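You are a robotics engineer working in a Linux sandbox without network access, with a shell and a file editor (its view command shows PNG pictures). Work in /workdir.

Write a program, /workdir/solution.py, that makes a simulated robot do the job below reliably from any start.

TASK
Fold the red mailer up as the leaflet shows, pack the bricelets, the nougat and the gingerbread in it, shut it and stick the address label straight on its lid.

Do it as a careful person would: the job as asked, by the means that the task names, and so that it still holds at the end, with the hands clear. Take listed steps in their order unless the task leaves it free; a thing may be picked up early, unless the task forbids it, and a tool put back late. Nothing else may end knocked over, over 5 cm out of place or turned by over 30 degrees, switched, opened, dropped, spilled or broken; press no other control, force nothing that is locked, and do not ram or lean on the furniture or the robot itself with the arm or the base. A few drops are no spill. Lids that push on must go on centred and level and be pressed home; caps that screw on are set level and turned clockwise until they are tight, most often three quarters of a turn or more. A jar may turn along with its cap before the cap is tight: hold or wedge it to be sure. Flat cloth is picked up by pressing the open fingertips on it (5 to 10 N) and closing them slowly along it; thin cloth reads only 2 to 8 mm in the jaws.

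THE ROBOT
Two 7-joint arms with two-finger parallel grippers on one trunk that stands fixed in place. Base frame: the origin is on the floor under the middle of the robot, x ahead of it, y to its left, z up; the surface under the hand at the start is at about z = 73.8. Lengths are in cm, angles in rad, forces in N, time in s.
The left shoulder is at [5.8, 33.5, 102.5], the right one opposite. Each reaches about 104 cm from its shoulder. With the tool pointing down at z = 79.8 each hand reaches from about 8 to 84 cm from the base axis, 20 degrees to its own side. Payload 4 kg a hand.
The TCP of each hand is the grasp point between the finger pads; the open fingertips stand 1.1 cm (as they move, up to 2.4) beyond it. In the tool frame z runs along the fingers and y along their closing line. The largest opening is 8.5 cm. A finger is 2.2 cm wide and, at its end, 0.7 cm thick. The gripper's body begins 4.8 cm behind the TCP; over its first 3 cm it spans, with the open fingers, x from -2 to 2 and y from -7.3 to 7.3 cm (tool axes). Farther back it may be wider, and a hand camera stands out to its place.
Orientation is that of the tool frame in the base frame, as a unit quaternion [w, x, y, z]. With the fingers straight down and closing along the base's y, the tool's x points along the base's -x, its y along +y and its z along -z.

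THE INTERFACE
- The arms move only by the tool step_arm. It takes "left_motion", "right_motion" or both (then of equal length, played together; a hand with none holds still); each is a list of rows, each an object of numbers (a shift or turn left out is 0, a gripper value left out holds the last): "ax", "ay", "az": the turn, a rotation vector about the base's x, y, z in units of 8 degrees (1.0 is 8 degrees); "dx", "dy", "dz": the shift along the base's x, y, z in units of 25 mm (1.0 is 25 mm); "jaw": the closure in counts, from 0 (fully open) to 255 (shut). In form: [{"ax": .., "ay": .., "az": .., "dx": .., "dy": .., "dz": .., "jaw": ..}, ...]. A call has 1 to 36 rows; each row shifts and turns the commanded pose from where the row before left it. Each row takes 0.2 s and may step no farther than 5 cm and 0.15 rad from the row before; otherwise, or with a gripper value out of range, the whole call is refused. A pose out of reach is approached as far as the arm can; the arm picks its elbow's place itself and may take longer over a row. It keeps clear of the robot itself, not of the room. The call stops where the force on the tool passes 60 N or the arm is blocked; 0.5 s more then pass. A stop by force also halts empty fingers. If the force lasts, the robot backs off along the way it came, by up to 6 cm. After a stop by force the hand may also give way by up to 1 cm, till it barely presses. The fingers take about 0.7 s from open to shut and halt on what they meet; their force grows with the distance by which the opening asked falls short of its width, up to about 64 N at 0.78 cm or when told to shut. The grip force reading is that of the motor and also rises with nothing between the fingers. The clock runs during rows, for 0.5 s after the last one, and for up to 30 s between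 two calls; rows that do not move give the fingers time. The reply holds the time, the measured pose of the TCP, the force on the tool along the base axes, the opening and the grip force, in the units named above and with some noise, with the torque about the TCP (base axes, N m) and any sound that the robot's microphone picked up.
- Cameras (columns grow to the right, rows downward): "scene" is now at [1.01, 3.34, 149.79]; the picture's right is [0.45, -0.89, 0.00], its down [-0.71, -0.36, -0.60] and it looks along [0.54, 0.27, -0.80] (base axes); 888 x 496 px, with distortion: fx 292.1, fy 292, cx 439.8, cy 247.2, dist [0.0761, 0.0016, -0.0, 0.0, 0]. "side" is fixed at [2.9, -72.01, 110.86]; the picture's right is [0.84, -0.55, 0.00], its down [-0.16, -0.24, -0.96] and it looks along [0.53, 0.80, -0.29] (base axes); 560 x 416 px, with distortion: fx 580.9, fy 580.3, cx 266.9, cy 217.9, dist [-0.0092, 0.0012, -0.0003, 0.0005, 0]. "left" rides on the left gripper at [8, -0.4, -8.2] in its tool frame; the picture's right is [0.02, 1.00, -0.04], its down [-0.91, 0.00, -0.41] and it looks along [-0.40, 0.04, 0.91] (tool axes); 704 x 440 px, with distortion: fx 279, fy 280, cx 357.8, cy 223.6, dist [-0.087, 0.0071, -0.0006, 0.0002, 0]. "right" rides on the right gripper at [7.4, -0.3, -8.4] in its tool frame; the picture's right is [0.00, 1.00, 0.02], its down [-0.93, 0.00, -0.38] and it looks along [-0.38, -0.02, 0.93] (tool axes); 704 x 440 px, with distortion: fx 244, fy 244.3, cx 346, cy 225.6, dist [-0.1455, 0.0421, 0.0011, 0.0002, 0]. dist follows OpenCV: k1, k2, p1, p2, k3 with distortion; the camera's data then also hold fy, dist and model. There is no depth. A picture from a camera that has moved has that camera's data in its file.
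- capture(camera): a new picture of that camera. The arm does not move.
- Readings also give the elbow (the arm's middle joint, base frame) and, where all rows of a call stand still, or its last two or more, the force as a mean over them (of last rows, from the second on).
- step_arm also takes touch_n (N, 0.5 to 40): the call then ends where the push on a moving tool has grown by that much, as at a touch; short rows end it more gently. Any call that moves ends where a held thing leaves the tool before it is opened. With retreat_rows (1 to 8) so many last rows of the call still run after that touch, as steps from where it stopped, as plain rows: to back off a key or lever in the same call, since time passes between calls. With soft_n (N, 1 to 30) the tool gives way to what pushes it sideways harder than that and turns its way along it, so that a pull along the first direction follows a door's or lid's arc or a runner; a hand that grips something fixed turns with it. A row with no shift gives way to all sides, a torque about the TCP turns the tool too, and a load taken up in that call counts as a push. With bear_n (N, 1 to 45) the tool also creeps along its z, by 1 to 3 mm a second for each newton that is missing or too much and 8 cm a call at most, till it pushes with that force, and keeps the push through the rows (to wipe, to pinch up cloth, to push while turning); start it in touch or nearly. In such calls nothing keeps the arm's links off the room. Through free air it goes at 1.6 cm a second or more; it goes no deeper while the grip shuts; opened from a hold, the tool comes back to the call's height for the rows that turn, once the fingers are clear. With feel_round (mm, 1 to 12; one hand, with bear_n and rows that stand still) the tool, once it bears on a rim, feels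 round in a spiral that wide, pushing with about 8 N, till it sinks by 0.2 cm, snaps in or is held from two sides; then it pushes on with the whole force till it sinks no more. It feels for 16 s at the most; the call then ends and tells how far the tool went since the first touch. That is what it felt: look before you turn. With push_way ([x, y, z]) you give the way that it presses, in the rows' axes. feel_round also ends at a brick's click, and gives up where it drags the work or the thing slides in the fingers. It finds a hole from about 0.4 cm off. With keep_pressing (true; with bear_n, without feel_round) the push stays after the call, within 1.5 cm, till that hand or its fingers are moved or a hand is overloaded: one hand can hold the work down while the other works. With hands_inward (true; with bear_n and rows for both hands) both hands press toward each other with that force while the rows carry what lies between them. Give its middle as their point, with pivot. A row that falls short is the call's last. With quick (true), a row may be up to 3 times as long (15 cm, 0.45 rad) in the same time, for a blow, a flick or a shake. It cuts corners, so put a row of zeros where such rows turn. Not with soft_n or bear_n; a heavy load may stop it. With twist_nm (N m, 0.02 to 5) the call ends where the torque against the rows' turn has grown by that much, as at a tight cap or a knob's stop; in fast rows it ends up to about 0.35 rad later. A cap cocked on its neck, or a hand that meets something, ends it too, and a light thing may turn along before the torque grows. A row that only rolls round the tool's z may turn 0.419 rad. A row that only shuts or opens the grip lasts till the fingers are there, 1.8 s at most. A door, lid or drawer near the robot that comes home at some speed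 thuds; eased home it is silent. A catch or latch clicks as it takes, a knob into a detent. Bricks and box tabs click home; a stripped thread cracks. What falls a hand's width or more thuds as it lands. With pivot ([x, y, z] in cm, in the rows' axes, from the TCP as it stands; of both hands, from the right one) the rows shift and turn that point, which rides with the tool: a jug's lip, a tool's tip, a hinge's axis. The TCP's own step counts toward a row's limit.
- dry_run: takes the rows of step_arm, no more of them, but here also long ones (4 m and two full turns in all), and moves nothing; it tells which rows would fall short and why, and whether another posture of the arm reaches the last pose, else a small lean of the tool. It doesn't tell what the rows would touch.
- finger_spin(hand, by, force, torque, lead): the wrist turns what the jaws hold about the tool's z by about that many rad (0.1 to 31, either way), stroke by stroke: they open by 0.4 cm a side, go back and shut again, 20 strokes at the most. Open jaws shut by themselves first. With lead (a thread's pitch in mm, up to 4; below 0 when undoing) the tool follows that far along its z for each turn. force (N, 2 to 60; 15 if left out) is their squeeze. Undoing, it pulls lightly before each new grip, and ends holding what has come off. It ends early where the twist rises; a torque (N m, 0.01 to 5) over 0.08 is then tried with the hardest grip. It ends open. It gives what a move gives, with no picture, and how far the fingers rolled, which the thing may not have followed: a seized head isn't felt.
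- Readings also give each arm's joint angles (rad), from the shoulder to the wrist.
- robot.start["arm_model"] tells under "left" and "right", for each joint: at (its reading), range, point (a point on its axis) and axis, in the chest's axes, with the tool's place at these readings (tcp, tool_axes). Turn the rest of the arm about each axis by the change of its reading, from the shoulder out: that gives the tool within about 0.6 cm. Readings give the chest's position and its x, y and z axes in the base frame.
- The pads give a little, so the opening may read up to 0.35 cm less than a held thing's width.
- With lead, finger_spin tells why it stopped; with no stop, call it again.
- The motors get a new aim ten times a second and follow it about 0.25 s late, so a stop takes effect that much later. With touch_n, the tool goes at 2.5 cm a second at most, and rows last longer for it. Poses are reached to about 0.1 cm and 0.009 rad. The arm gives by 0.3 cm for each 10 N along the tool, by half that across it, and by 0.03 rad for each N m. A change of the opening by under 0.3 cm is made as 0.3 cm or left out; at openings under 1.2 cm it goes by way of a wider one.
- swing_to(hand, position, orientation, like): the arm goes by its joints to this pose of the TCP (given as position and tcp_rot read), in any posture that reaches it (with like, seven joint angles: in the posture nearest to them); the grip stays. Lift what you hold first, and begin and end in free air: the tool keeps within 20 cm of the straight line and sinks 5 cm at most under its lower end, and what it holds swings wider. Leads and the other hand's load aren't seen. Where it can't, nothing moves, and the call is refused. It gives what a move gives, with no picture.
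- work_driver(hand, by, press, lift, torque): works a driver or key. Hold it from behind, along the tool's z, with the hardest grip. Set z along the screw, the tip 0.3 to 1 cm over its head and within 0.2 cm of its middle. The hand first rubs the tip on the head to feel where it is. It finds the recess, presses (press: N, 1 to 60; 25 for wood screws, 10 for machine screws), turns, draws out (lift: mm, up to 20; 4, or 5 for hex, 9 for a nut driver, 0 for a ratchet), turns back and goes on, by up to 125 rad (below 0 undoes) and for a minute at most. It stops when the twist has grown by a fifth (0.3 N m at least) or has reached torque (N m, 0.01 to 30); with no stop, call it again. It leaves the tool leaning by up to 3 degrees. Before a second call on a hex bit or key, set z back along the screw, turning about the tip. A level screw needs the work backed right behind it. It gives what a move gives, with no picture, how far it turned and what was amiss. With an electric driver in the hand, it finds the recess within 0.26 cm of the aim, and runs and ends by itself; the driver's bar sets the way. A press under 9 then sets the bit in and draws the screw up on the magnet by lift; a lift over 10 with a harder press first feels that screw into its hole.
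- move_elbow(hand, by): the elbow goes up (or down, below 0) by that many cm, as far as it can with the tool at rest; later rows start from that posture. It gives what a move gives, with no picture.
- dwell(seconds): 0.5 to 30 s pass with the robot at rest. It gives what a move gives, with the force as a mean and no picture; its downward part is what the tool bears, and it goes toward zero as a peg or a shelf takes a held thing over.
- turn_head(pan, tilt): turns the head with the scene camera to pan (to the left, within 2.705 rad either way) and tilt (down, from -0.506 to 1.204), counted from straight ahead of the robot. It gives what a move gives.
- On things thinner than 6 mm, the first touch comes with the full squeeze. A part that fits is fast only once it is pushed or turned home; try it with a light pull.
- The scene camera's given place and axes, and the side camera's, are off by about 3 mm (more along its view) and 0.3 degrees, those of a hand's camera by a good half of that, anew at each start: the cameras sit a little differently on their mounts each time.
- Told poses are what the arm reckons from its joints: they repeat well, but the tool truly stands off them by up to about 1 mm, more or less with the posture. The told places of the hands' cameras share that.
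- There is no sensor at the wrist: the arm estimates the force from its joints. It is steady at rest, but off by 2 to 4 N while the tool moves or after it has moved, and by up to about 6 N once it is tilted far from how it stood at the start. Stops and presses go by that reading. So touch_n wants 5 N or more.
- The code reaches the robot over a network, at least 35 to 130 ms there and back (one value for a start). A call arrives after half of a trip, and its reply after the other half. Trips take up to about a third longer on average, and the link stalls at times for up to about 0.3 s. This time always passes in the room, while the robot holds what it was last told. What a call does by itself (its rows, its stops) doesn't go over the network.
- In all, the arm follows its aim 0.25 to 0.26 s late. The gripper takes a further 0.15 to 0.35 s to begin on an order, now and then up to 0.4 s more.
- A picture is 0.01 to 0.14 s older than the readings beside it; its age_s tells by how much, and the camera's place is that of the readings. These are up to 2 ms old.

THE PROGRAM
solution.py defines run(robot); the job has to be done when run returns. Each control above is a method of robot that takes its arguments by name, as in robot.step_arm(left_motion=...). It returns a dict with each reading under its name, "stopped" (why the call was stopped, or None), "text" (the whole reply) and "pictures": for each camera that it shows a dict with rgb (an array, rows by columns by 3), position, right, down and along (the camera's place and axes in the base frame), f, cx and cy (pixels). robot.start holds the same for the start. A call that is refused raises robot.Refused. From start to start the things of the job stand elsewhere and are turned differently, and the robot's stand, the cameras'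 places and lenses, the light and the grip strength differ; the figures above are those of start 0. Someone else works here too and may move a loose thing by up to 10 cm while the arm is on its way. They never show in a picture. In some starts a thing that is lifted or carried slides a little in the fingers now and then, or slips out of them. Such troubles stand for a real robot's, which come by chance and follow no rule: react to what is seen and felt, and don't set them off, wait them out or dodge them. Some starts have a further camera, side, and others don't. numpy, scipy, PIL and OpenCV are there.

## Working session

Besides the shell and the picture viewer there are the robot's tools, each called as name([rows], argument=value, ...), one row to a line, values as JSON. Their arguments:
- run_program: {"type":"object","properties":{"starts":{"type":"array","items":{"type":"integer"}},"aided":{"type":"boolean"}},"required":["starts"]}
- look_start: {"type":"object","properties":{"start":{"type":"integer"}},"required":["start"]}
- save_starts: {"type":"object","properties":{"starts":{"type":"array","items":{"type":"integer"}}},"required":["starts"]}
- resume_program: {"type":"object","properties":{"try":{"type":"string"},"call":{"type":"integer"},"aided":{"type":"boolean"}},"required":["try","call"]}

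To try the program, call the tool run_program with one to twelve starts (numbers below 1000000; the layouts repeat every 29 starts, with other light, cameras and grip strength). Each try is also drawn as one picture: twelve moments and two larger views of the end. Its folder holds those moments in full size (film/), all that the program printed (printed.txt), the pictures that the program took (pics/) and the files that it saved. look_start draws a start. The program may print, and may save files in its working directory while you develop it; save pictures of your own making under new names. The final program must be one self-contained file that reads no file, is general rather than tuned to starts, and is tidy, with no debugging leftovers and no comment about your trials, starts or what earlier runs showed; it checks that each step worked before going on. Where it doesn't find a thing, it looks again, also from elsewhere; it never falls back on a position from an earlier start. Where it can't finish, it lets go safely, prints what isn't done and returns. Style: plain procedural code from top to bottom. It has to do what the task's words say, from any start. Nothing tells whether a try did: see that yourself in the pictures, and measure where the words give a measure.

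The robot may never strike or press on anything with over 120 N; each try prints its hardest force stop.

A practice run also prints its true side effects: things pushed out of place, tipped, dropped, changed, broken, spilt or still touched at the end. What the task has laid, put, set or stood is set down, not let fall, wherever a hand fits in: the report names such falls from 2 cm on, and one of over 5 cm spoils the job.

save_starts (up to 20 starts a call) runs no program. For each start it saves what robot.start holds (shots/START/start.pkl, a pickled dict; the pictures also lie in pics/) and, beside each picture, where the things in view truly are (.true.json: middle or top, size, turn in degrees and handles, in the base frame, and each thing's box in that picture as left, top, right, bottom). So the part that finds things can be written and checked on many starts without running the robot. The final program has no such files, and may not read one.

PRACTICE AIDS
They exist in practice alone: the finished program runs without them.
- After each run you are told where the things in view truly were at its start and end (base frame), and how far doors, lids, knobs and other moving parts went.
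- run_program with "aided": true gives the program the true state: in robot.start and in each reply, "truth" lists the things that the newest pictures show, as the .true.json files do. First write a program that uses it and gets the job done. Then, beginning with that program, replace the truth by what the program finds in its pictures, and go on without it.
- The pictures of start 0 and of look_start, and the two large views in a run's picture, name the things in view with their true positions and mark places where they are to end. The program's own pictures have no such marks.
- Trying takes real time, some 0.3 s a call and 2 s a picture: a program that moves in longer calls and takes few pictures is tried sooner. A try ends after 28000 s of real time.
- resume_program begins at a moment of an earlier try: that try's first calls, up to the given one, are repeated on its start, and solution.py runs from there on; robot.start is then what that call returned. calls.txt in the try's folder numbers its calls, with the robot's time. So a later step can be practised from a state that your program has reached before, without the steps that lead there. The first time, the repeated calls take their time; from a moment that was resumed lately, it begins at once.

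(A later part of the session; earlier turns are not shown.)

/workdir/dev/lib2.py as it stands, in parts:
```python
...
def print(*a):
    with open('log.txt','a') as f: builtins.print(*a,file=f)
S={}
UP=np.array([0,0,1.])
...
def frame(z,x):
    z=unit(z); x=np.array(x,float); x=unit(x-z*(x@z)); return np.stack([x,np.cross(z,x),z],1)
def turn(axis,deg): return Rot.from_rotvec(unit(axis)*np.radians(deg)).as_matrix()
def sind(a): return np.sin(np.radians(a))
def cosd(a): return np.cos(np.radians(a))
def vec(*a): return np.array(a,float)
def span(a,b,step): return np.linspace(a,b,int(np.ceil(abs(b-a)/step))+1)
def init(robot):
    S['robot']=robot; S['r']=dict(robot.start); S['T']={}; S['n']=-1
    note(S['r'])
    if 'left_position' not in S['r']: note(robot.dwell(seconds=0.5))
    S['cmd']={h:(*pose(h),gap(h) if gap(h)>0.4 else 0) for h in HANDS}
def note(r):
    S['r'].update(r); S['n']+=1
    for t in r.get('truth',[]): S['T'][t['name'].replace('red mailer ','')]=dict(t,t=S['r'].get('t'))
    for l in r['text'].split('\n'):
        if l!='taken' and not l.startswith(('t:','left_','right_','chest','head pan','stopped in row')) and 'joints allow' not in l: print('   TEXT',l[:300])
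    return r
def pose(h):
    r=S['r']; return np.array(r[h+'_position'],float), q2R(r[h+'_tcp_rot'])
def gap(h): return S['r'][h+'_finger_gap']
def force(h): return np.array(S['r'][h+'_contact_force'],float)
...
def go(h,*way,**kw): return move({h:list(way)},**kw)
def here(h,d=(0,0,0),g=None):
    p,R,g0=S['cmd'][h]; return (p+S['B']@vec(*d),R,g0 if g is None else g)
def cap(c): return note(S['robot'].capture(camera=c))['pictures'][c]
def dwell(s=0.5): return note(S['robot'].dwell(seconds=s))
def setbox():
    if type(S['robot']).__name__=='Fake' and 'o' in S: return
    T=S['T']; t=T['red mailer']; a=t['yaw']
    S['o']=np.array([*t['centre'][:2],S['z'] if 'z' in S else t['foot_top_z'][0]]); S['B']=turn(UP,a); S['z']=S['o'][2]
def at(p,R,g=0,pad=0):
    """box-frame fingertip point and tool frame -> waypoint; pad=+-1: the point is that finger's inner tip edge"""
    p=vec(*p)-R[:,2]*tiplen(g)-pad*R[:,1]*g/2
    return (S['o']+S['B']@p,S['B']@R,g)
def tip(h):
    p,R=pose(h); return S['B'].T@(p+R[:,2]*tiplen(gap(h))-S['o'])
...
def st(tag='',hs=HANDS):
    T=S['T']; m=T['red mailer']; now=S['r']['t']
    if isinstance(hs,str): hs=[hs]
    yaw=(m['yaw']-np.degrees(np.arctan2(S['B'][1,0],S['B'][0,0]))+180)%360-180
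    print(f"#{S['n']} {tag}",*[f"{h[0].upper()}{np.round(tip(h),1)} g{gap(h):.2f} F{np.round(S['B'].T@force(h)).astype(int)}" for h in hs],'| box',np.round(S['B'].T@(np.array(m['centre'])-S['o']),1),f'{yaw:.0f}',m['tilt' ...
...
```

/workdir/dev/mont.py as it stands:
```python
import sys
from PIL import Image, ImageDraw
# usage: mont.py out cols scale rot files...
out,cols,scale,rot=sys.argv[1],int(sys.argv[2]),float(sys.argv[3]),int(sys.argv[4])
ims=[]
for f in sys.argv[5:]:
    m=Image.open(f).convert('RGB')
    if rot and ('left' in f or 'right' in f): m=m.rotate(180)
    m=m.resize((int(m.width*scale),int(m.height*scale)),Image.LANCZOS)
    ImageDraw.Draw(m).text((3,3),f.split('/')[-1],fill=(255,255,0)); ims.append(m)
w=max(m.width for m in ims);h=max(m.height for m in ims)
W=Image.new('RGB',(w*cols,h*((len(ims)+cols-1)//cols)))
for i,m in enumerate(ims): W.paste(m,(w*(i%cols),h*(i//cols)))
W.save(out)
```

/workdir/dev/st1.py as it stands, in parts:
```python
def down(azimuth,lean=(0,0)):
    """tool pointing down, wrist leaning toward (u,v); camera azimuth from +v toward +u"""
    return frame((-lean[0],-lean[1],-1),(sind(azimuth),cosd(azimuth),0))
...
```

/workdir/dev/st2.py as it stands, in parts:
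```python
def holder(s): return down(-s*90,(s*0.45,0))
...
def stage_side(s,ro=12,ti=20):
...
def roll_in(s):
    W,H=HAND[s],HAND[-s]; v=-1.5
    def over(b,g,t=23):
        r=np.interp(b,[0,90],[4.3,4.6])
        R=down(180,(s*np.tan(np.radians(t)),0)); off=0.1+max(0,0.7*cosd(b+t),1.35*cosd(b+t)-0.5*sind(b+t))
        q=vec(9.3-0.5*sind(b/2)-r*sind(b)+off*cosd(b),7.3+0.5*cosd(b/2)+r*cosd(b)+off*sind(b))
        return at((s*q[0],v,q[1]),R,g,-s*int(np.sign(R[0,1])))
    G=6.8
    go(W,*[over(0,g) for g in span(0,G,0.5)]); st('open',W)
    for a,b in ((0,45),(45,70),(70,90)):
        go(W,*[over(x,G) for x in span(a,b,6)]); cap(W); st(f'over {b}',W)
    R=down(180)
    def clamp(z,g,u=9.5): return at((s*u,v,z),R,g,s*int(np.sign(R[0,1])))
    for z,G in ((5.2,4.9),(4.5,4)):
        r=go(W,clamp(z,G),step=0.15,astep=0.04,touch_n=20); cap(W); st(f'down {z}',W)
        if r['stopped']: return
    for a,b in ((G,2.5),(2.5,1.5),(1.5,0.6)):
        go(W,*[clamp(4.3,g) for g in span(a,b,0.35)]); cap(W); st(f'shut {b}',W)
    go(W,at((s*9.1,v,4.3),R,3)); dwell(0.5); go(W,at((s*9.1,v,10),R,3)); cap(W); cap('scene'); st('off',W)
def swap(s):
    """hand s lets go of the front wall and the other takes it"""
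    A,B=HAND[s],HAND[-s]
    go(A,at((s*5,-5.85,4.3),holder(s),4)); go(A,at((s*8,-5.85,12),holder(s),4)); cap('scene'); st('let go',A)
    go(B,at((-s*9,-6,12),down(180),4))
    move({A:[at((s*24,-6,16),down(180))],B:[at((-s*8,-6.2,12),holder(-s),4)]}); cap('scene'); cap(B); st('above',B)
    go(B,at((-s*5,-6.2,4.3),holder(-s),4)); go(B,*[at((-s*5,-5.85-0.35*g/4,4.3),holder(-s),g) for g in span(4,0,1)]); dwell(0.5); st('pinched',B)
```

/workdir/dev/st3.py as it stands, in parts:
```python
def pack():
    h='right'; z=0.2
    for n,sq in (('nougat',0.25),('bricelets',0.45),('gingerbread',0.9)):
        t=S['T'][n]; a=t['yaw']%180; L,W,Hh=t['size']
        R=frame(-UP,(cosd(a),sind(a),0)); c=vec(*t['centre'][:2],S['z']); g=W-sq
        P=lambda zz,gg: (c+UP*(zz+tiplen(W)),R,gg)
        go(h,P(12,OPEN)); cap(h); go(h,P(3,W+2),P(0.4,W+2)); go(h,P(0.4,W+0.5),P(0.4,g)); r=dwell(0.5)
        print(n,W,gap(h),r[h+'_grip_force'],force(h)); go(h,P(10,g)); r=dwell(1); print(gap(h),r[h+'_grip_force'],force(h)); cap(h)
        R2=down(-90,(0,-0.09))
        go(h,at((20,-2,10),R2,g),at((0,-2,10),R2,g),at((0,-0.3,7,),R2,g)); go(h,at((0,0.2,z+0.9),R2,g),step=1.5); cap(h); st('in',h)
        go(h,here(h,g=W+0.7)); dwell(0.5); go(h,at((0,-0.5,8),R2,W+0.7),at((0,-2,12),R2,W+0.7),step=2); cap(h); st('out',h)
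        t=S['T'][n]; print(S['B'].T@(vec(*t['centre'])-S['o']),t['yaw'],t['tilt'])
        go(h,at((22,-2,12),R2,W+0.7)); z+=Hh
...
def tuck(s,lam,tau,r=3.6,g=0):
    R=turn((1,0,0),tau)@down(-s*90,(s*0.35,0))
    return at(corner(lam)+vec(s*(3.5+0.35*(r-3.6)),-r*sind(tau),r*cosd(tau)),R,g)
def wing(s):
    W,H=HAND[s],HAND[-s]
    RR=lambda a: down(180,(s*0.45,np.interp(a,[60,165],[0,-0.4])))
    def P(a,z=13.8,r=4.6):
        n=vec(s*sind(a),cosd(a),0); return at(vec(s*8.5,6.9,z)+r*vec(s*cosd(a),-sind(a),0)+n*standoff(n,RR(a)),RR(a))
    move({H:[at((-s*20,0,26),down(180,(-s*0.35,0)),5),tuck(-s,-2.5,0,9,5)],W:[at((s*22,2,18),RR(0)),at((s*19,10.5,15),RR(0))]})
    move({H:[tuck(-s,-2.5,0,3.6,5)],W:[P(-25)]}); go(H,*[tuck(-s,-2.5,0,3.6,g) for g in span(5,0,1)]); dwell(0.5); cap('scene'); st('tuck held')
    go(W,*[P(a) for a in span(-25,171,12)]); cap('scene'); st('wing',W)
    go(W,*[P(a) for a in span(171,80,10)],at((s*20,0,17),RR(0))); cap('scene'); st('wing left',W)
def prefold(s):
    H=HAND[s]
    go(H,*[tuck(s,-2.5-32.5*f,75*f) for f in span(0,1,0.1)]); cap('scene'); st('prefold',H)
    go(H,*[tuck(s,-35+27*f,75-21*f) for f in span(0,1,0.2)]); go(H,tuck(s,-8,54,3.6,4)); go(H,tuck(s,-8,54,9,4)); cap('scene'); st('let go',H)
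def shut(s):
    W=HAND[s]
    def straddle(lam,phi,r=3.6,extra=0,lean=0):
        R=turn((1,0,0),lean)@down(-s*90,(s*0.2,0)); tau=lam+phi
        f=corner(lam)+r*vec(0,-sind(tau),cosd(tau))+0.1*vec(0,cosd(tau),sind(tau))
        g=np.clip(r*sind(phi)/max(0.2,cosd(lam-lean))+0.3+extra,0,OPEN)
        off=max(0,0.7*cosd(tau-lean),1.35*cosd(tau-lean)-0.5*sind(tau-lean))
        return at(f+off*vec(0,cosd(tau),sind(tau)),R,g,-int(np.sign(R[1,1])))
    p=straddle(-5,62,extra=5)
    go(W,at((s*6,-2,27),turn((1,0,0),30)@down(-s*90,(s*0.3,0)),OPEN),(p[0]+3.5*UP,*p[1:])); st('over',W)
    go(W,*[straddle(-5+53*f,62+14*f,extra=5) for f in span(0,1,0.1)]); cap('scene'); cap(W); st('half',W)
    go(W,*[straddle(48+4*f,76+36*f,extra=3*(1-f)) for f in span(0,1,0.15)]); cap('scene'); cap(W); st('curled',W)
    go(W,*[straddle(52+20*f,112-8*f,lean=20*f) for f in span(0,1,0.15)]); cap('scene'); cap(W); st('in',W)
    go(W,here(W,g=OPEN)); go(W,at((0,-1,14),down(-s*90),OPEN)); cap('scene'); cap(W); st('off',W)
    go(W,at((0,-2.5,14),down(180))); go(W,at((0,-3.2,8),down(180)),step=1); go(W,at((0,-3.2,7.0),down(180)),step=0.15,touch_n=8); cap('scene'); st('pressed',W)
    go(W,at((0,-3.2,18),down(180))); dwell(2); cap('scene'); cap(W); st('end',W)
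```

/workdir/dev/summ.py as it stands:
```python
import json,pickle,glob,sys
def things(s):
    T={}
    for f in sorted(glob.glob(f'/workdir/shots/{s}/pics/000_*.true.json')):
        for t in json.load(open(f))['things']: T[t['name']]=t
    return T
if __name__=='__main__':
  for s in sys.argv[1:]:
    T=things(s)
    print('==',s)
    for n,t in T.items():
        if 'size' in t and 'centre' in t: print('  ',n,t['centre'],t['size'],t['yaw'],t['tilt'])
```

resume_program(try="027_start5", call=97, aided=true)

```text
start 5: the program ran to its end; ended at 358 s after 131 calls; force stops 0; side effects: gp box lid is still touched; gp box flap is still touched; picture: runs/028_start5/film.png
truly, at the start (base frame, cm): red mailer middle [45.9, 5.7, 73.5], turned -64.0 degrees; bricelets middle [44.4, -33.2, 74.3], turned 59.0 degrees; red mailer inside top [46.3, 5.9, 73.6], turned -64.0 degrees; nougat middle [54.7, -27.4, 74.2], turned -74.0 degrees; gingerbread middle [63.7, -30.4, 74.2], turned -114.0 degrees; address label middle [51.4, 39.2, 81.0], turned -88.0 degrees; red mailer right inner wall middle [55.1, -12.7, 73.5], turned to 0.0 degrees (shut 90.0, open 0.0); red mailer left back ear middle [49.0, 20.4, 73.5], turned to 0.0 degrees (shut 90.0, open 0.0); red mailer right wall top middle [53.4, -9.3, 73.5], turned to 0.0 degrees (shut 90.0, open 0.0); red mailer left lid wing middle [57.8, 24.2, 73.5], turned to 0.0 degrees (shut 90.0, open 0.0); red mailer left outer wall middle [40.1, 17.3, 73.5], turned to -0.0 degrees (shut 90.0, open 0.0); red mailer back wall middle [54.4, 10.0, 73.5], turned to -0.0 degrees (shut 90.0, open 0.0); red mailer left wall top middle [38.4, 20.8, 73.5], turned to 0.0 degrees (shut 90.0, open 0.0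); red mailer lid middle [62.7, 14.1, 73.5], turned to 0.0 degrees (shut 90.0, open 0.0); label feeder middle [55.1, 39.4, 77.2], turned -88.0 degrees; red mailer left inner wall middle [36.8, 24.1, 73.5], turned to 0.0 degrees (shut 90.0, open 0.0)
truly, at the end (base frame, cm): red mailer middle [49.9, 7.6, 76.2], turned -179.0 degrees; bricelets middle [51.0, 11.7, 76.8], turned 1.0 degrees; gingerbread middle [51.0, 12.5, 78.3], turned -179.0 degrees; address label middle [51.4, 39.2, 81.0], turned -88.0 degrees; red mailer lid middle [49.9, 2.9, 91.0], turned to -40.6 degrees (shut 90.0, open 0.0); red mailer tuck flap middle [49.9, 4.1, 97.0], turned to 100.7 degrees (shut 90.0, open 0.0); red mailer left lid wing middle [58.6, 5.5, 92.1], turned to 87.2 degrees (shut 90.0, open 0.0); red mailer right lid wing middle [41.4, 5.3, 92.1], turned to 90.4 degrees (shut 90.0, open 0.0); red mailer back wall middle [49.9, 3.6, 82.3], turned to 82.9 degrees (shut 90.0, open 0.0); red mailer right back ear middle [40.7, 5.9, 81.2], turned to 86.7 degrees (shut 90.0, open 0.0); red mailer left wall top middle [59.0, 11.0, 82.7], turned to 74.3 degrees (shut 90.0, open 0.0); red mailer right inner wall middle [38.3, 11.1, 83.2], turned to 39.8 degrees (shut 90.0, open 0.0); red mailer left inner wall middle [58.7, 9.4, 79.6], turned to 104.9 degrees (shut 90.0, open 0.0); red mailer left outer wall middle [59.2, 9.3, 79.4], turned to 89.8 degrees (shut 90.0, open 0.0); red mailer right outer wall middle [38.0, 8.7, 78.5], turned to 45.4 degrees (shut 90.0, open 0.0); red mailer right wall top middle [35.5, 9.9, 81.0], turned to 55.8 degrees (shut 90.0, open 0.0)
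truly, parts that move: red mailer right inner wall turns from 90 (shut) to 0 (open) degrees: 0 at the start, 0 to 80 on the way, 39.8 at the end; red mailer left back ear turns from 90 (shut) to 0 (open) degrees: 0 at the start, 0 to 89.9 on the way, 89.9 at the end; red mailer right wall top turns from 90 (shut) to 0 (open) degrees: 0 at the start, 0 to 100.3 on the way, 55.8 at the end; red mailer left lid wing turns from 90 (shut) to 0 (open) degrees: 0 at the start, 0 to 168.4 on the way, 87.2 at the end; red mailer left outer wall turns from 90 (shut) to 0 (open) degrees: -0 at the start, -0 to 89.8 on the way, 89.8 at the end; red mailer back wall turns from 90 (shut) to 0 (open) degrees: -0 at the start, -0 to 91.1 on the way, 82.9 at the end; red mailer left wall top turns from 90 (shut) to 0 (open) degrees: 0 at the start, 0 to 81.8 on the way, 74.3 at the end; red mailer lid turns from 90 (shut) to 0 (open) degrees: 0 at the start, -57.3 to 47.5 on the way, -40.6 at the end
```

```bash
cd /workdir; cut -c1-260 $(dev/L)/log.txt | sed 's/lbe=90 //;s/lfe=90 //;s/liw=98 //;s/low=90 //;s/lwt=82//'
```

```text
#3 rolled L[-6.2 -5.9  5.3] g0.19 F[-4  2  2] R[24.8 -1.5 12.3] g0.00 F[-1  0  0] | box [-0.5  0.1  2.5] 0 14 bw=84 fw=90  lid=4
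#5 under R[23.3 -1.5  4.4] g0.00 F[ 2  1 -1] | box [-0.5  0.   2.5] 0 14 bw=84 fw=90 
#6 up 35 R[21.  -1.5  6. ] g0.00 F[ 1  1 -1] | box [-0.3  0.1  0.1] 0 1 fw=89  rfe=82 riw=14 row=21 rwt=15
#7 up R[10.1 -1.5 11.7] g0.00 F[ 0  1 -1] | box [-0.4  0.1  0.1] 0 0 fw=90  riw=6 row=81 rwt=11
#8 wall R[10.1 -1.5 11.7] g0.00 F[ 0  1 -1] | box [-0.4  0.1  0.1] 0 0 fw=90  riw=6 row=81 rwt=11
#9 open R[13.6 -1.4 10.7] g6.89 F[0 0 0] | box [ 0.1 -0.   0.1] 0 0 fw=90  rfe=89 riw=4 row=84 rwt=9
#11 over 45 R[ 9.3 -1.4  9.9] g6.89 F[ 1 -1  0] | box [0.  0.  0.1] 0 0 fw=90  rfe=90 riw=14 row=90 rwt=30
#13 over 70 R[ 7.9 -1.4  8. ] g6.89 F[2 0 0] | box [0.  0.  0.1] 0 0 fw=90  rbe=90 rfe=90 riw=13 row=90 rwt=54
#15 over 90 R[ 7.5 -1.4  6.4] g6.89 F[-1  1  1] | box [ 0.1 -0.   0.1] 0 0 fw=90  rbe=90 rfe=90 riw=13 row=90 rwt=73
#17 down 5.2 R[ 7.1 -1.5  5.3] g4.85 F[1 0 1] | box [ 0.1 -0.1  0.1] 0 0 fw=90  rbe=90 rfe=90 riw=23 row=90 rwt=92
#19 down 4.5 R[ 7.5 -1.5  4.5] g4.20 F[-2  0  2] | box [ 0.1 -0.1  0.1] 0 0 fw=90  rbe=90 rfe=90 riw=31 row=90 rwt=96
#21 shut 2.5 R[ 8.2 -1.5  4.3] g2.45 F[-1  1  0] | box [-0.  -0.1  0.1] 0 0 fw=90  rbe=90 rfe=90 riw=48 row=90 rwt=99
#23 shut 1.5 R[ 8.7 -1.4  4.3] g1.49 F[-1  1  0] | box [ 0.1 -0.   0.1] 0 0 fw=90  rbe=90 rfe=90 riw=63 row=90 rwt=100
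#25 shut 0.6 R[ 9.1 -1.5  4.4] g1.20 F[-4  1  0] | box [ 0.2 -0.1  0. ] 0 0 fw=90  rbe=90 rfe=90 riw=80 row=89 rwt=89
#30 off R[ 9.1 -1.5  9.9] g2.95 F[ 0  0 -1] | box [ 0.1 -0.   0.1] 0 0 fw=90  rfe=88 riw=41 row=51 rwt=58
#33 let go L[-24.  -3.  18.] g0.00 F[1 2 0] R[ 9.1 -1.5  9.9] g2.95 F[ 0  1 -1] | box [0.1 0.6 0. ] -1 0 bw=84 fw=83 lid=4 rbe=87 rfe=82 riw=41 row=51 rwt=58
nougat 3.9 3.89 9.3 [ 0.9  0.6 -1. ]
3.89 8.9 [ 1.1 -0.8  0.5]
#44 in R[0.  0.2 1.2] g3.89 F[1 2 1] | box [0. 0. 0.] 0 0 bw=84 fw=83  rbe=87 rfe=82 riw=41 row=51
#48 out R[-0. -2. 12.] g4.61 F[ 0  0 -1] | box [0. 0. 0.] 0 0 bw=84 fw=83  lid=4 rfe=82 riw=41
[0.1  0.2  0.95] -91.0 0
bricelets 5.2 5.11 22.2 [-0.5  0.4  0.7]
5.11 22.3 [ 1.3 -1.  -0.3]
#60 in R[-0.1  0.3  2.6] g5.11 F[ 0  0 -1] | box [0. 0. 0.] 0 0 bw=84 fw=83  lid=4 rbe=87 rfe=82 riw=41
#64 out R[-0.  -1.9 12. ] g5.93 F[ 0  1 -1] | box [0. 0. 0.] 0 0 bw=84 fw=83  lid=4 rfe=82 riw=41
[-0.01  0.3   2.55] 89.0 0
gingerbread 5.5 5.45 43.4 [ 1.4 -0.1  1.7]
5.45 42.9 [ 0.5 -1.1 -0.7]
#76 in R[-0.   0.3  4.4] g5.45 F[0 0 0] | box [0. 0. 0.] 0 0 bw=84 fw=83  lid=4 rbe=87 rfe=82 riw=41
#80 out R[-0.  -1.9 12. ] g6.19 F[ 0  0 -2] | box [0. 0. 0.] 0 0 bw=84 fw=83  lid=4 rfe=82 riw=41
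[-0.    0.2   4.15] -91.0 0
#87 tuck held L[-12.1  10.1  13.7] g0.00 F[-1  2  0] R[ 3.6  7.3 22.4] g0.19 F[-1 -1 -1] | box [0.1 0.  0. ] 0 0 bw=84  lid=4 tf=2
#89 wing L[-4.1  5.  13.7] g0.00 F[-2  2  2] | box [0.1 0.2 0.1] 0 0 bw=84 llw=168  lid=4 tf=2
#91 wing left L[-20.   -0.   16.9] g0.00 F[-2  2  1] | box [0.1 0.2 0. ] 0 0 llw=87  lid=4 riw=41 tf=2
#94 swap L[-20.   -0.   16.9] g0.00 F[-2  2  0] R[22.   2.2 26. ] g0.00 F[-2  1 -1] | box [0.1 0.2 0. ] 0 0 llw=87  lid=4
#99 tuck held L[-3.6  7.1 22.3] g0.19 F[ 0  2 -1] R[12.1 10.3 13.8] g0.00 F[0 1 0] | box [0. 0. 0.] 0 0 bw=84 llw=87 lid=4 rbe=87 rfe=82 riw=41 row=51 rwt=58 tf=2
#101 wing R[ 4.1  5.1 13.8] g0.00 F[ 1 -5 -1] | box [-0.3 -0.9  0.2] 0 1 bw=82 llw=87 rbe=87 rfe=82 riw=41 rlw=172 row=51 rwt=58 tf=7
#103 wing left R[20.   0.3 17.1] g0.00 F[-2  1 -1] | box [-0.3 -0.9  0.2] 0 1 llw=87 lwt=74 rbe=87 rfe=81 riw=40 rlw=94 row=46 rwt=56 tf=6
#105 prefold L[-3.6  9.8 18.2] g0.19 F[0 7 9] | box [0.2 0.5 0.8] 1 7 bw=83 liw=105 llw=87 lwt=74 lid=-14 riw=40 rlw=91 rwt=56 tf=105
#109 let go L[-5.4  0.9 23.9] g4.01 F[-2  5  0] | box [0.2 0.2 0. ] 1 0 llw=87 lwt=74 lid=-5 rbe=87 rfe=81 riw=40 rlw=90 row=46 rwt=56 tf=54
#110 over L[ 0.   9.  24.4] g8.47 F[-1  4  0] | box [0. 0. 0.] 0 0 bw=83 llw=87 lid=-5 rbe=87 rfe=81 riw=40 rlw=90 row=46 rwt=56 tf=54
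#113 half L[ 0.1 -0.5 13.7] g8.57 F[-3  1 12] | box [ 0.1 -1.   0. ] -2 0 bw=91 fw=83 liw=105 llw=87 lwt=74 lid=8 riw=40 rlw=90 tf=77
#116 curled L[ 0.1 -0.2 12.7] g7.80 F[ 1  3 19] | box [ 0.1 -1.4  0. ] -2 0 bw=91 fw=83 liw=105 llw=87 lwt=74 lid=10 rbe=88 riw=40 rlw=90 tf=96
#119 in L[ 0.  -1.4 10.4] g7.80 F[-3  3 20] | box [ 0.1 -1.4  0.1] -2 0 bw=83 fw=83 liw=105 llw=88 lwt=74 lid=42 riw=40 rlw=90 tf=91
#123 off L[-0.1 -1.  14. ] g8.52 F[-3  2  2] | box [ 0.1 -1.4  0. ] -2 0 bw=84 fw=83 liw=105 llw=87 lwt=74 lid=22 riw=40 rlw=90 tf=68
#127 pressed L[-0.1 -3.2  7.8] g7.01 F[0 0 2] | box [-13.8  -3.4   0.1] -90 0 bw=83 liw=105 llw=87 lwt=74 lid=-57 rbe=87 riw=40 rlw=90 tf=147
#131 end L[-0.1 -3.3 18.8] g7.01 F[-1  3 -1] | box [-3.8 -3.4  2.8] -89 27 bw=83 liw=105 llw=87 lwt=74 lid=-41 rbe=87 riw=40 rlw=90 tf=101
```

```bash
cd /workdir && P=$(dev/L)/pics; ls $P | grep png | tr '\n' ' '; F=($(ls $P/*right.png)); python3 dev/mont.py v/m.png 2 1.0 1 ${F[5]} ${F[6]} ${F[7]} ${F[8]}
```

```text
126_scene.png 137_right.png 139_right.png 142_right.png 144_right.png 146_right.png 148_right.png 150_right.png 153_right.png 157_right.png 158_scene.png 161_scene.png 163_right.png 169_right.png 173_right.png 177_right.png 180_right.png 187_right.png 190_right.png 195_right.png 198_right.png 204_right.png 208_right.png 212_right.png 214_scene.png 219_scene.png 221_scene.png 223_scene.png 226_scene.png 231_scene.png 233_scene.png 235_scene.png 237_scene.png 241_scene.png 244_scene.png 245_left.png 247_scene.png 248_left.png 250_scene.png 251_left.png 254_scene.png 255_left.png 259_scene.png 262_scene.png 263_left.png 
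```

View /workdir/v/m.png

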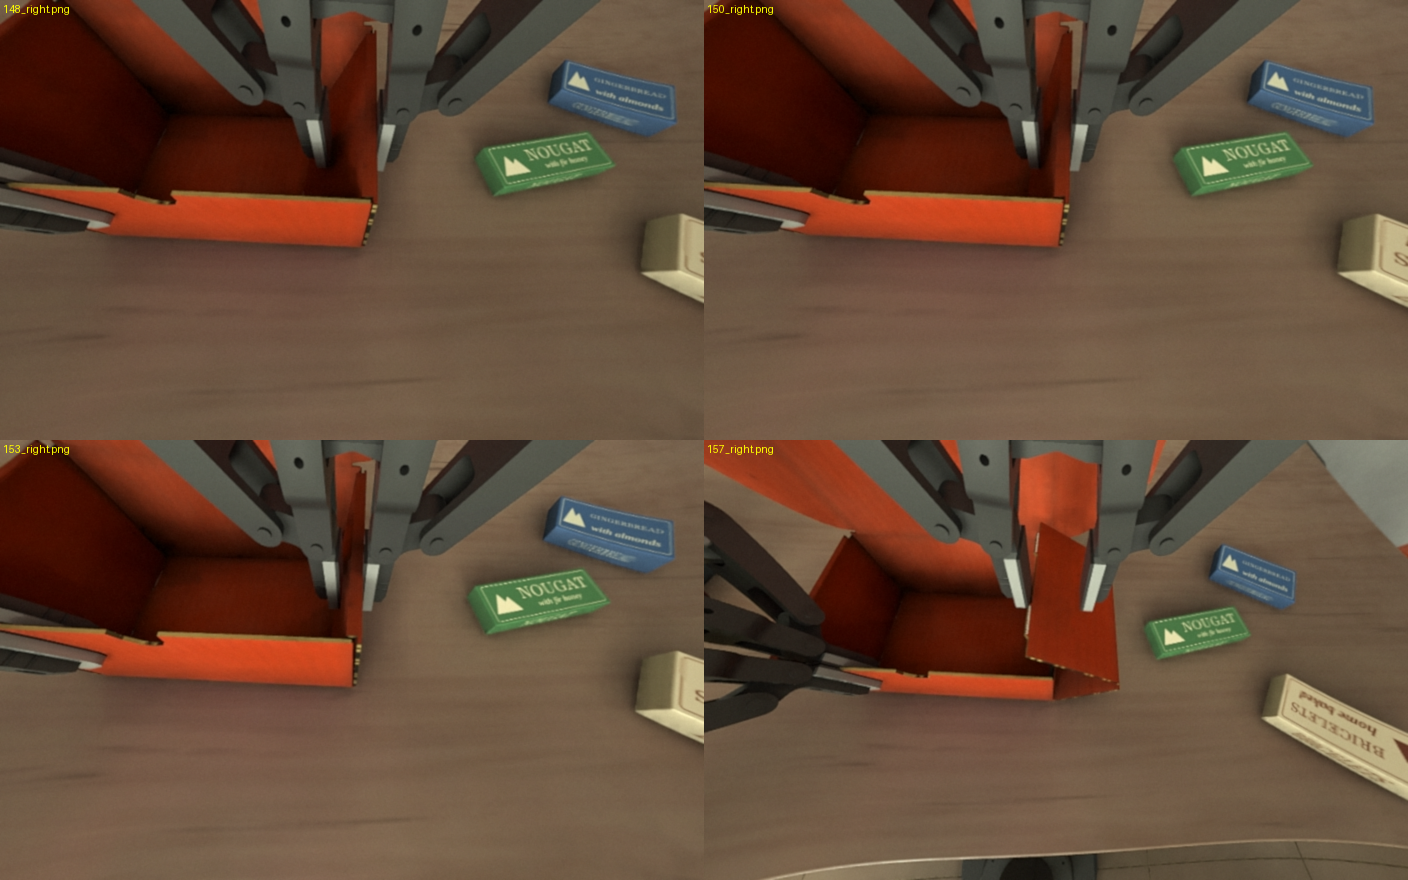

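```bash
cd /workdir
python3 - <<'EOF'
s=open('dev/st2.py').read()
a=s.index("    for a,b in ((G,2.5)"); b=s.index("def swap")
s=s[:a]+'''    for g in (2.5,1.8,1.4,1.05,0.7,0.35,0):
        go(W,clamp(4.3,g)); r=dwell(0.5); st(f'shut {g} {r[W+"_grip_force"]}',W)
    go(W,at((s*9.1,v,4.3),R,3)); dwell(0.5); go(W,at((s*9.1,v,10),R,3)); cap(W); st('off',W)
'''+s[b:]
s=s.replace("cap(W); st(f'over {b}',W)","st(f'over {b}',W)").replace("touch_n=20); cap(W);","touch_n=20);")
s=s.replace("    G=6.8\n","    G=6.8; cap(W)\n")
open('dev/st2.py','w').write(s)
EOF
cat > dev/run.py <<'EOF'
def run(robot):
    init(robot); cap('scene'); S['z']=73.45; setbox(); S['pivot']=9.4
    go('right',at((22,-2,16),down(180,(0.4,0))))
    stage_side(1,14,0); setbox(); roll_in(1)
EOF
dev/B lib2.py st1.py st2.py st3.py run.py
```

```text
(no output)
```

resume_program(try="027_start5", call=97, aided=true)

```text
start 5: the program ran to its end; ended at 223 s after 33 calls; force stops 0; side effects: gp box front is still touched; picture: runs/029_start5/film.png
truly, at the start (base frame, cm): red mailer middle [45.9, 5.7, 73.5], turned -64.0 degrees; bricelets middle [44.4, -33.2, 74.3], turned 59.0 degrees; red mailer inside top [46.3, 5.9, 73.6], turned -64.0 degrees; nougat middle [54.7, -27.4, 74.2], turned -74.0 degrees; gingerbread middle [63.7, -30.4, 74.2], turned -114.0 degrees; address label middle [51.4, 39.2, 81.0], turned -88.0 degrees; red mailer right inner wall middle [55.1, -12.7, 73.5], turned to 0.0 degrees (shut 90.0, open 0.0); red mailer left back ear middle [49.0, 20.4, 73.5], turned to 0.0 degrees (shut 90.0, open 0.0); red mailer right wall top middle [53.4, -9.3, 73.5], turned to 0.0 degrees (shut 90.0, open 0.0); red mailer left lid wing middle [57.8,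 24.2, 73.5], turned to 0.0 degrees (shut 90.0, open 0.0); red mailer left outer wall middle [40.1, 17.3, 73.5], turned to -0.0 degrees (shut 90.0, open 0.0); red mailer back wall middle [54.4, 10.0, 73.5], turned to -0.0 degrees (shut 90.0, open 0.0); red mailer left wall top middle [38.4, 20.8, 73.5], turned to 0.0 degrees (shut 90.0, open 0.0); red mailer lid middle [62.7, 14.1, 73.5], turned to 0.0 degrees (shut 90.0, open 0.0); label feeder middle [55.1, 39.4, 77.2], turned -88.0 degrees; red mailer left inner wall middle [36.8, 24.1, 73.5], turned to 0.0 degrees (shut 90.0, open 0.0)
truly, at the end (base frame, cm): red mailer middle [52.3, 4.1, 73.6], turned -90.0 degrees; bricelets middle [44.4, -33.2, 74.3], turned 59.0 degrees; red mailer inside top [52.7, 4.1, 73.7], turned -90.0 degrees; nougat middle [54.6, -20.8, 74.2], turned -74.0 degrees; gingerbread middle [63.7, -30.4, 74.2], turned -114.0 degrees; address label middle [51.4, 39.2, 81.0], turned -88.0 degrees; red mailer left front ear middle [49.0, 13.2, 77.0], turned to 89.5 degrees (shut 90.0, open 0.0); red mailer right wall top middle [52.3, -5.0, 80.8], turned to 80.3 degrees (shut 90.0, open 0.0); red mailer front wall middle [46.4, 4.1, 77.1], turned to 89.9 degrees (shut 90.0, open 0.0); red mailer left wall top middle [52.3, 13.2, 80.8], turned to 81.8 degrees (shut 90.0, open 0.0); red mailer left inner wall middle [52.3, 12.9, 77.3], turned to 97.6 degrees (shut 90.0, open 0.0); red mailer left outer wall middle [52.3, 13.4, 77.2], turned to 89.7 degrees (shut 90.0, open 0.0); red mailer right lid wing middle [58.9, -7.1, 86.5], turned to 0.0 degrees (shut 90.0, open 0.0); red mailer right inner wall middle [52.3, -4.8, 77.3], turned to 99.1 degrees (shut 90.0, open 0.0); red mailer right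 outer wall middle [52.3, -5.3, 77.2], turned to 89.7 degrees (shut 90.0, open 0.0); red mailer right front ear middle [49.1, -5.0, 77.0], turned to 89.5 degrees (shut 90.0, open 0.0)
truly, parts that move: red mailer right inner wall turns from 90 (shut) to 0 (open) degrees: 0 at the start, 0 to 107.1 on the way, 99.1 at the end; red mailer left back ear turns from 90 (shut) to 0 (open) degrees: 0 at the start, 0 to 89.6 on the way, 89.6 at the end; red mailer right wall top turns from 90 (shut) to 0 (open) degrees: 0 at the start, 0 to 97.7 on the way, 80.3 at the end; red mailer left lid wing turns from 90 (shut) to 0 (open) degrees: 0 at the start, 0 to 0.3 on the way, 0.3 at the end; red mailer left outer wall turns from 90 (shut) to 0 (open) degrees: -0 at the start, -0 to 89.7 on the way, 89.7 at the end; red mailer back wall turns from 90 (shut) to 0 (open) degrees: -0 at the start, -0 to 83.6 on the way, 83.6 at the end; red mailer left wall top turns from 90 (shut) to 0 (open) degrees: 0 at the start, 0 to 81.8 on the way, 81.8 at the end; red mailer lid turns from 90 (shut) to 0 (open) degrees: 0 at the start, 0 to 3.5 on the way, 3.5 at the end
```

```bash
cd /workdir; cut -c1-260 $(dev/L)/log.txt | sed 's/lbe=90 //;s/lfe=90 //;s/liw=98 //;s/low=90 //;s/lwt=82//'
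```

```text
#3 rolled L[-6.1 -5.9  5.3] g0.19 F[-4  2  4] R[24.8 -1.5 12.4] g0.00 F[-1  0  0] | box [-0.6  0.1  2.3] 0 14 bw=84 fw=90  lid=4
#5 under R[23.3 -1.4  4.4] g0.00 F[2 0 0] | box [-0.6  0.1  2.3] 0 14 bw=84 fw=90 
#6 up 35 R[21.1 -1.5  6.1] g0.00 F[ 2  0 -1] | box [-0.3  0.2  0.1] 0 0 bw=84 fw=89  riw=14 row=21 rwt=15
#7 up R[10.1 -1.5 11.6] g0.00 F[ 2  0 -1] | box [-0.3  0.1  0.1] 0 0 fw=90  riw=6 row=81 rwt=12
#8 wall R[10.  -1.5 11.6] g0.00 F[ 1 -1  0] | box [-0.3  0.1  0.1] 0 0 fw=90  riw=6 row=81 rwt=12
#10 open R[13.6 -1.5 10.7] g6.77 F[-1  1  0] | box [0.  0.  0.1] 0 0 fw=90  rfe=89 riw=4 row=83 rwt=10
#11 over 45 R[ 9.4 -1.4  9.9] g6.77 F[1 0 0] | box [0.  0.  0.1] 0 0 fw=90  rfe=90 riw=14 row=90 rwt=28
#12 over 70 R[ 7.9 -1.4  8.1] g6.77 F[0 2 2] | box [0.  0.  0.1] 0 0 fw=90  rbe=90 rfe=90 riw=13 row=90 rwt=53
#13 over 90 R[ 7.5 -1.5  6.5] g6.79 F[0 1 1] | box [0.  0.  0.1] 0 0 fw=90  rbe=90 rfe=90 riw=13 row=90 rwt=72
#14 down 5.2 R[ 7.  -1.5  5.3] g4.92 F[0 0 2] | box [0.  0.  0.1] 0 0 fw=90  rbe=90 rfe=90 riw=23 row=90 rwt=92
#15 down 4.5 R[ 7.4 -1.5  4.6] g3.96 F[0 1 2] | box [-0.1  0.   0. ] 0 0 fw=90  rbe=90 rfe=90 riw=33 row=90 rwt=96
#17 shut 2.5 0.8 R[ 8.2 -1.5  4.4] g2.47 F[-2 -1  1] | box [0.  0.  0.1] 0 0 fw=90  rbe=90 rfe=90 riw=50 row=90 rwt=96
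#19 shut 1.8 0.5 R[ 8.5 -1.5  4.3] g1.80 F[ 0  1 -1] | box [0.  0.  0.1] 0 0 fw=90  rbe=90 rfe=90 riw=60 row=90 rwt=98
#21 shut 1.4 8.0 R[ 8.8 -1.5  4.4] g1.32 F[-1  0  0] | box [0.  0.  0.1] 0 0 fw=90  rbe=90 rfe=90 riw=70 row=90 rwt=96
#23 shut 1.05 12.3 R[ 8.8 -1.5  4.4] g1.27 F[-3  0 -1] | box [0.  0.  0.1] 0 0 fw=90  rbe=90 rfe=90 riw=72 row=89 rwt=95
#25 shut 0.7 11.1 R[ 8.9 -1.5  4.4] g1.27 F[-4  0 -1] | box [ 0.1 -0.   0.1] 0 0 fw=90  rbe=90 rfe=90 riw=73 row=89 rwt=94
#27 shut 0.35 15.5 R[ 9.2 -1.5  4.4] g0.65 F[-4  0  2] | box [ 0.1 -0.   0.1] 0 0 fw=90  rbe=90 rfe=90 riw=107 row=90 rwt=73
#29 shut 0 45.1 R[ 9.2 -1.5  4.4] g0.65 F[-4  0  2] | box [ 0.2 -0.   0.1] 0 0 fw=90  rbe=90 rfe=90 riw=107 row=90 rwt=73
#33 off R[ 9.1 -1.5 10.1] g3.00 F[-1  1  0] | box [0.  0.  0.1] 0 0 fw=90  rfe=90 riw=99 row=90 rwt=80
```

```bash
cd /workdir
python3 - <<'EOF'
from PIL import Image
import glob
ims=[]
a=Image.open('start0/pics/000_left.png').convert('RGB').rotate(180); 
b=Image.open('runs/028_start5/pics/245_left.png').convert('RGB')
c=Image.open('runs/028_start5/pics/244_scene.png').convert('RGB').crop((330,40,620,260)).resize((704,534),Image.LANCZOS)
d=Image.open('shots/0/pics/000_side.png').convert('RGB').resize((720,534))
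W=Image.new('RGB',(1424,974)); W.paste(a,(0,0)); W.paste(b,(704,0)); W.paste(c,(0,440)); W.paste(d,(704,440)); W.save('v/m.png')
EOF
python3 - <<'EOF'
import sys; sys.path.insert(0,'/workdir/dev')
from summ import things
for s in range(12):
    T=things(s); print(s,[ {k:v for k,v in T[n].items() if k!='name'} for n in T if 'label' in n])
EOF
```

```text
0 [{'centre': [48.0, 40.5, 81.3], 'size': [10.0, 9.1, 0.0], 'yaw': -64.0, 'tilt': 0, 'foot_top_z': [81.2, 81.4], 'box': [121, 182, 186, 197]}, {'centre': [51.4, 42.2, 77.5], 'size': [12.0, 11.8, 7.5], 'yaw': -64.0, 'tilt': 0, 'foot_top_z': [73.8, 81.3], 'box': [129, 177, 204, 228]}]
1 [{'centre': [56.0, 34.0, 81.6], 'size': [10.0, 9.1, 0.0], 'yaw': -114.0, 'tilt': 0, 'foot_top_z': [81.5, 81.7], 'box': [155, 164, 199, 178]}, {'centre': [59.4, 32.5, 77.9], 'size': [12.0, 11.8, 7.5], 'yaw': -114.0, 'tilt': 0, 'foot_top_z': [74.1, 81.6], 'box': [168, 163, 224, 210]}]
2 [{'centre': [47.0, 33.5, 82.4], 'size': [10.0, 9.1, 0.0], 'yaw': -98.0, 'tilt': 0, 'foot_top_z': [82.3, 82.5], 'box': [173, 157, 209, 174]}]
3 [{'centre': [49.5, 44.2, 81.4], 'size': [10.0, 9.1, 0.0], 'yaw': -80.0, 'tilt': 0, 'foot_top_z': [81.3, 81.4], 'box': [290, 149, 335, 162]}]
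4 [{'centre': [52.1, 29.3, 82.1], 'size': [10.0, 9.1, 0.0], 'yaw': -81.0, 'tilt': 0, 'foot_top_z': [82.0, 82.2], 'box': [117, 296, 224, 336]}]
5 [{'centre': [51.4, 39.2, 81.0], 'size': [10.0, 9.1, 0.0], 'yaw': -88.0, 'tilt': 0, 'foot_top_z': [80.9, 81.0], 'box': [103, 297, 207, 363]}, {'centre': [55.1, 39.4, 77.2], 'size': [12.0, 11.8, 7.5], 'yaw': -88.0, 'tilt': 0, 'foot_top_z': [73.4, 80.9], 'box': [69, 286, 194, 402]}]
6 [{'centre': [67.7, 35.7, 82.4], 'size': [10.0, 9.1, 0.0], 'yaw': -60.0, 'tilt': 0, 'foot_top_z': [82.3, 82.5], 'box': [73, 261, 144, 280]}]
7 [{'centre': [61.4, 40.5, 80.5], 'size': [10.0, 9.1, 0.0], 'yaw': -92.0, 'tilt': 0, 'foot_top_z': [80.4, 80.6], 'box': [42, 299, 149, 367]}]
8 [{'centre': [40.2, 30.2, 82.5], 'size': [10.0, 9.1, 0.0], 'yaw': -58.0, 'tilt': 0, 'foot_top_z': [82.4, 82.5], 'box': [244, 120, 290, 138]}, {'centre': [43.4, 32.3, 78.7], 'size': [12.0, 11.8, 7.5], 'yaw': -58.0, 'tilt': 0, 'foot_top_z': [75.0, 82.5], 'box': [252, 116, 306, 160]}]
9 [{'centre': [57.2, 30.4, 81.3], 'size': [10.0, 9.1, 0.0], 'yaw': -95.0, 'tilt': 0, 'foot_top_z': [81.2, 81.4], 'box': [180, 153, 231, 166]}, {'centre': [61.0, 30.1, 77.5], 'size': [12.0, 11.8, 7.5], 'yaw': -95.0, 'tilt': 0, 'foot_top_z': [73.8, 81.3], 'box': [193, 150, 254, 197]}]
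10 [{'centre': [57.1, 36.8, 81.9], 'size': [10.0, 9.1, 0.0], 'yaw': -88.0, 'tilt': 0, 'foot_top_z': [81.8, 82.0], 'box': [201, 169, 237, 179]}, {'centre': [60.9, 36.9, 78.1], 'size': [12.0, 11.8, 7.5], 'yaw': -88.0, 'tilt': 0, 'foot_top_z': [74.4, 81.9], 'box': [211, 169, 255, 204]}]
11 [{'centre': [38.3, 37.5, 80.7], 'size': [10.0, 9.1, 0.0], 'yaw': -69.0, 'tilt': 0, 'foot_top_z': [80.6, 80.8], 'box': [143, 295, 238, 346]}]
```

View /workdir/v/m.png

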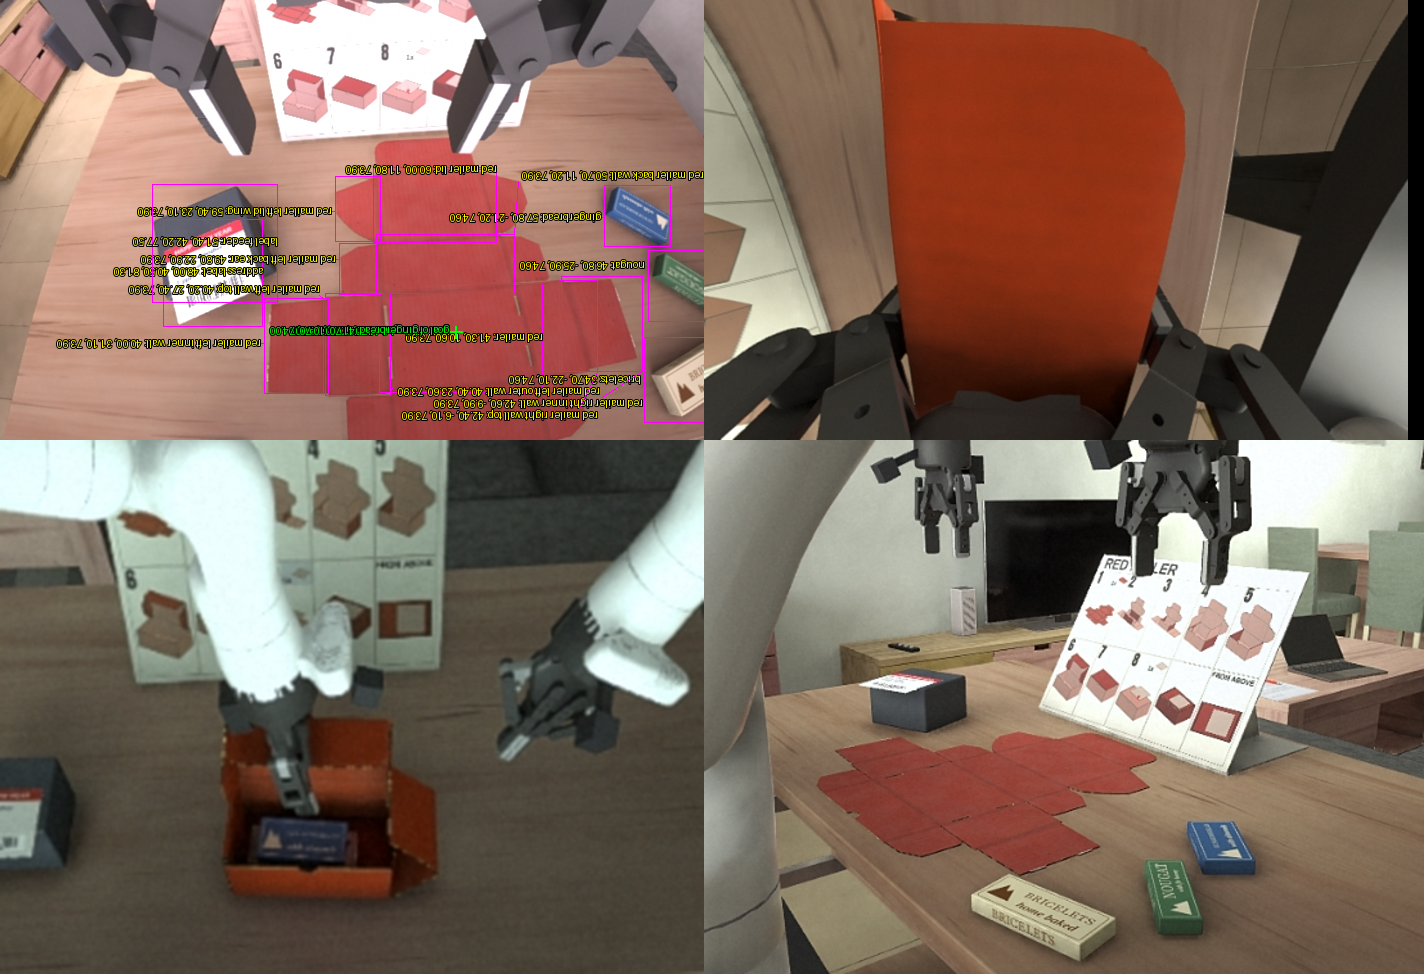

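```bash
cd /workdir && python3 - <<'EOF'
s=open('dev/st3.py').read()
s=s.replace("span(-25,171,12)]); cap('scene'); st('wing',W)","span(-25,170,12)]); dwell(3); st('wing',W)")
s=s.replace("tuck(s,-2.5-32.5*f,75*f) for f in span(0,1,0.1)]); cap('scene');","tuck(s,-2.5-9.5*f,80*f) for f in span(0,1,0.1)]); dwell(2);")
s=s.replace("tuck(s,-35+27*f,75-21*f)","tuck(s,-12+8*f,80-33*f)").replace("tuck(s,-8,54","tuck(s,-4,47")
s=s.replace("straddle(-5,62,extra=5)","straddle(-4,51,extra=5)").replace("straddle(-5+53*f,62+14*f,extra=5) for f in span(0,1,0.1)])","straddle(-4+54*f,51+19*f,extra=5) for f in span(0,1,0.1)],touch_n=8)").replace("straddle(48+4*f,76+36*f","straddle(50+2*f,70+42*f")
s=s.replace("go(W,at((0,-2.5,14),down(180))); go(W,at((0,-3.2,8),down(180)),step=1); go(W,at((0,-3.2,7.0),down(180)),step=0.15,touch_n=8)","R=down(-s*90); go(W,at((0,-2.5,14),R)); dwell(0.5); go(W,at((0,-3.2,8),R),step=1,touch_n=8); go(W,at((0,-3.2,7.0),R),step=0.15,touch_n=8)").replace("go(W,at((0,-3.2,18),down(180)))","go(W,at((0,-3.2,18),R))")
s=s.replace("; cap(h); st('in',h)","; st('in',h)").replace("; cap(h); st('out',h)","; st('out',h)").replace("('bricelets',0.45),('gingerbread',0.9)","('bricelets',0.35),('gingerbread',0.35)")
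s+='''def label_test():
    h='left'; t=S['T']['address label']; S['o']=vec(*t['centre']); S['B']=turn(UP,t['yaw']); psi=70
    d=vec(sind(psi),cosd(psi),0); R=frame(d,(d[1],-d[0],0)); c=vec(-3.2,-3.9,0)
    def sw(w):
        q=Rot.from_matrix(w[1]).as_quat(); r=note(S['robot'].swing_to(hand=h,position=w[0].tolist(),orientation=[q[3],*q[:3]])); S['cmd'][h]=(*pose(h),w[2]); print(r[h+'_joint angles'],r[h+'_elbow'])
    def lab(tag): print(tag,tip(h),gap(h),force(h),{k:v for k,v in S['T']['address label'].items() if k!='name'})
    go(h,here(h,g=2)); sw(at(c-6*d+6*UP,R,2))
    go('right',at((22,-2,6),down(-90,(0.8,0)))); go(h,at(c-5*d,R,2)); cap(h); cap('right'); cap('scene'); lab('before')
    go(h,at(c,R,2),step=1); go(h,at(c,R,0)); dwell(0.5); cap(h); lab('pinched')
    go(h,at(c+vec(0,0,1.5),R),step=0.5); cap('right'); lab('up 1.5')
    go(h,at(c+vec(0,-1,5),R),step=0.5); cap('right'); lab('up 5')
    go(h,at(c+vec(0,-1,10),R),step=1); cap('right'); cap('side'); cap(h); lab('up 10')
    R2=turn((1,0,0),-45)@R
    go(h,at(c+vec(0,-1,12),R2)); cap('right'); cap('side'); lab('pitched')
'''
open('dev/st3.py','w').write(s)
EOF
cat > dev/run.py <<'EOF'
def run(robot):
    init(robot); cap('scene'); S['z']=73.45; setbox(); S['pivot']=9.4
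    if S['r']['t']<5: return label_test()
    go('right',at((22,-2,14),down(180)))
    go('left',at((-5,-5.85,4.3),holder(-1),4)); go('left',at((-8,-5.85,12),holder(-1),4),at((-24,-3,18),down(180))); st('let go'); setbox()
    pack(); cap('scene'); setbox()
    wing(-1); go('right',tuck(1,-2.5,0,3.6,5)); go('right',tuck(1,-2.5,0,9,5),at((22,2,26),down(180,(0.45,0)))); st('swap'); setbox()
    wing(1); prefold(-1); setbox(); shut(-1)
EOF
dev/B lib2.py st1.py st2.py st3.py run.py
```

```text
(no output)
```

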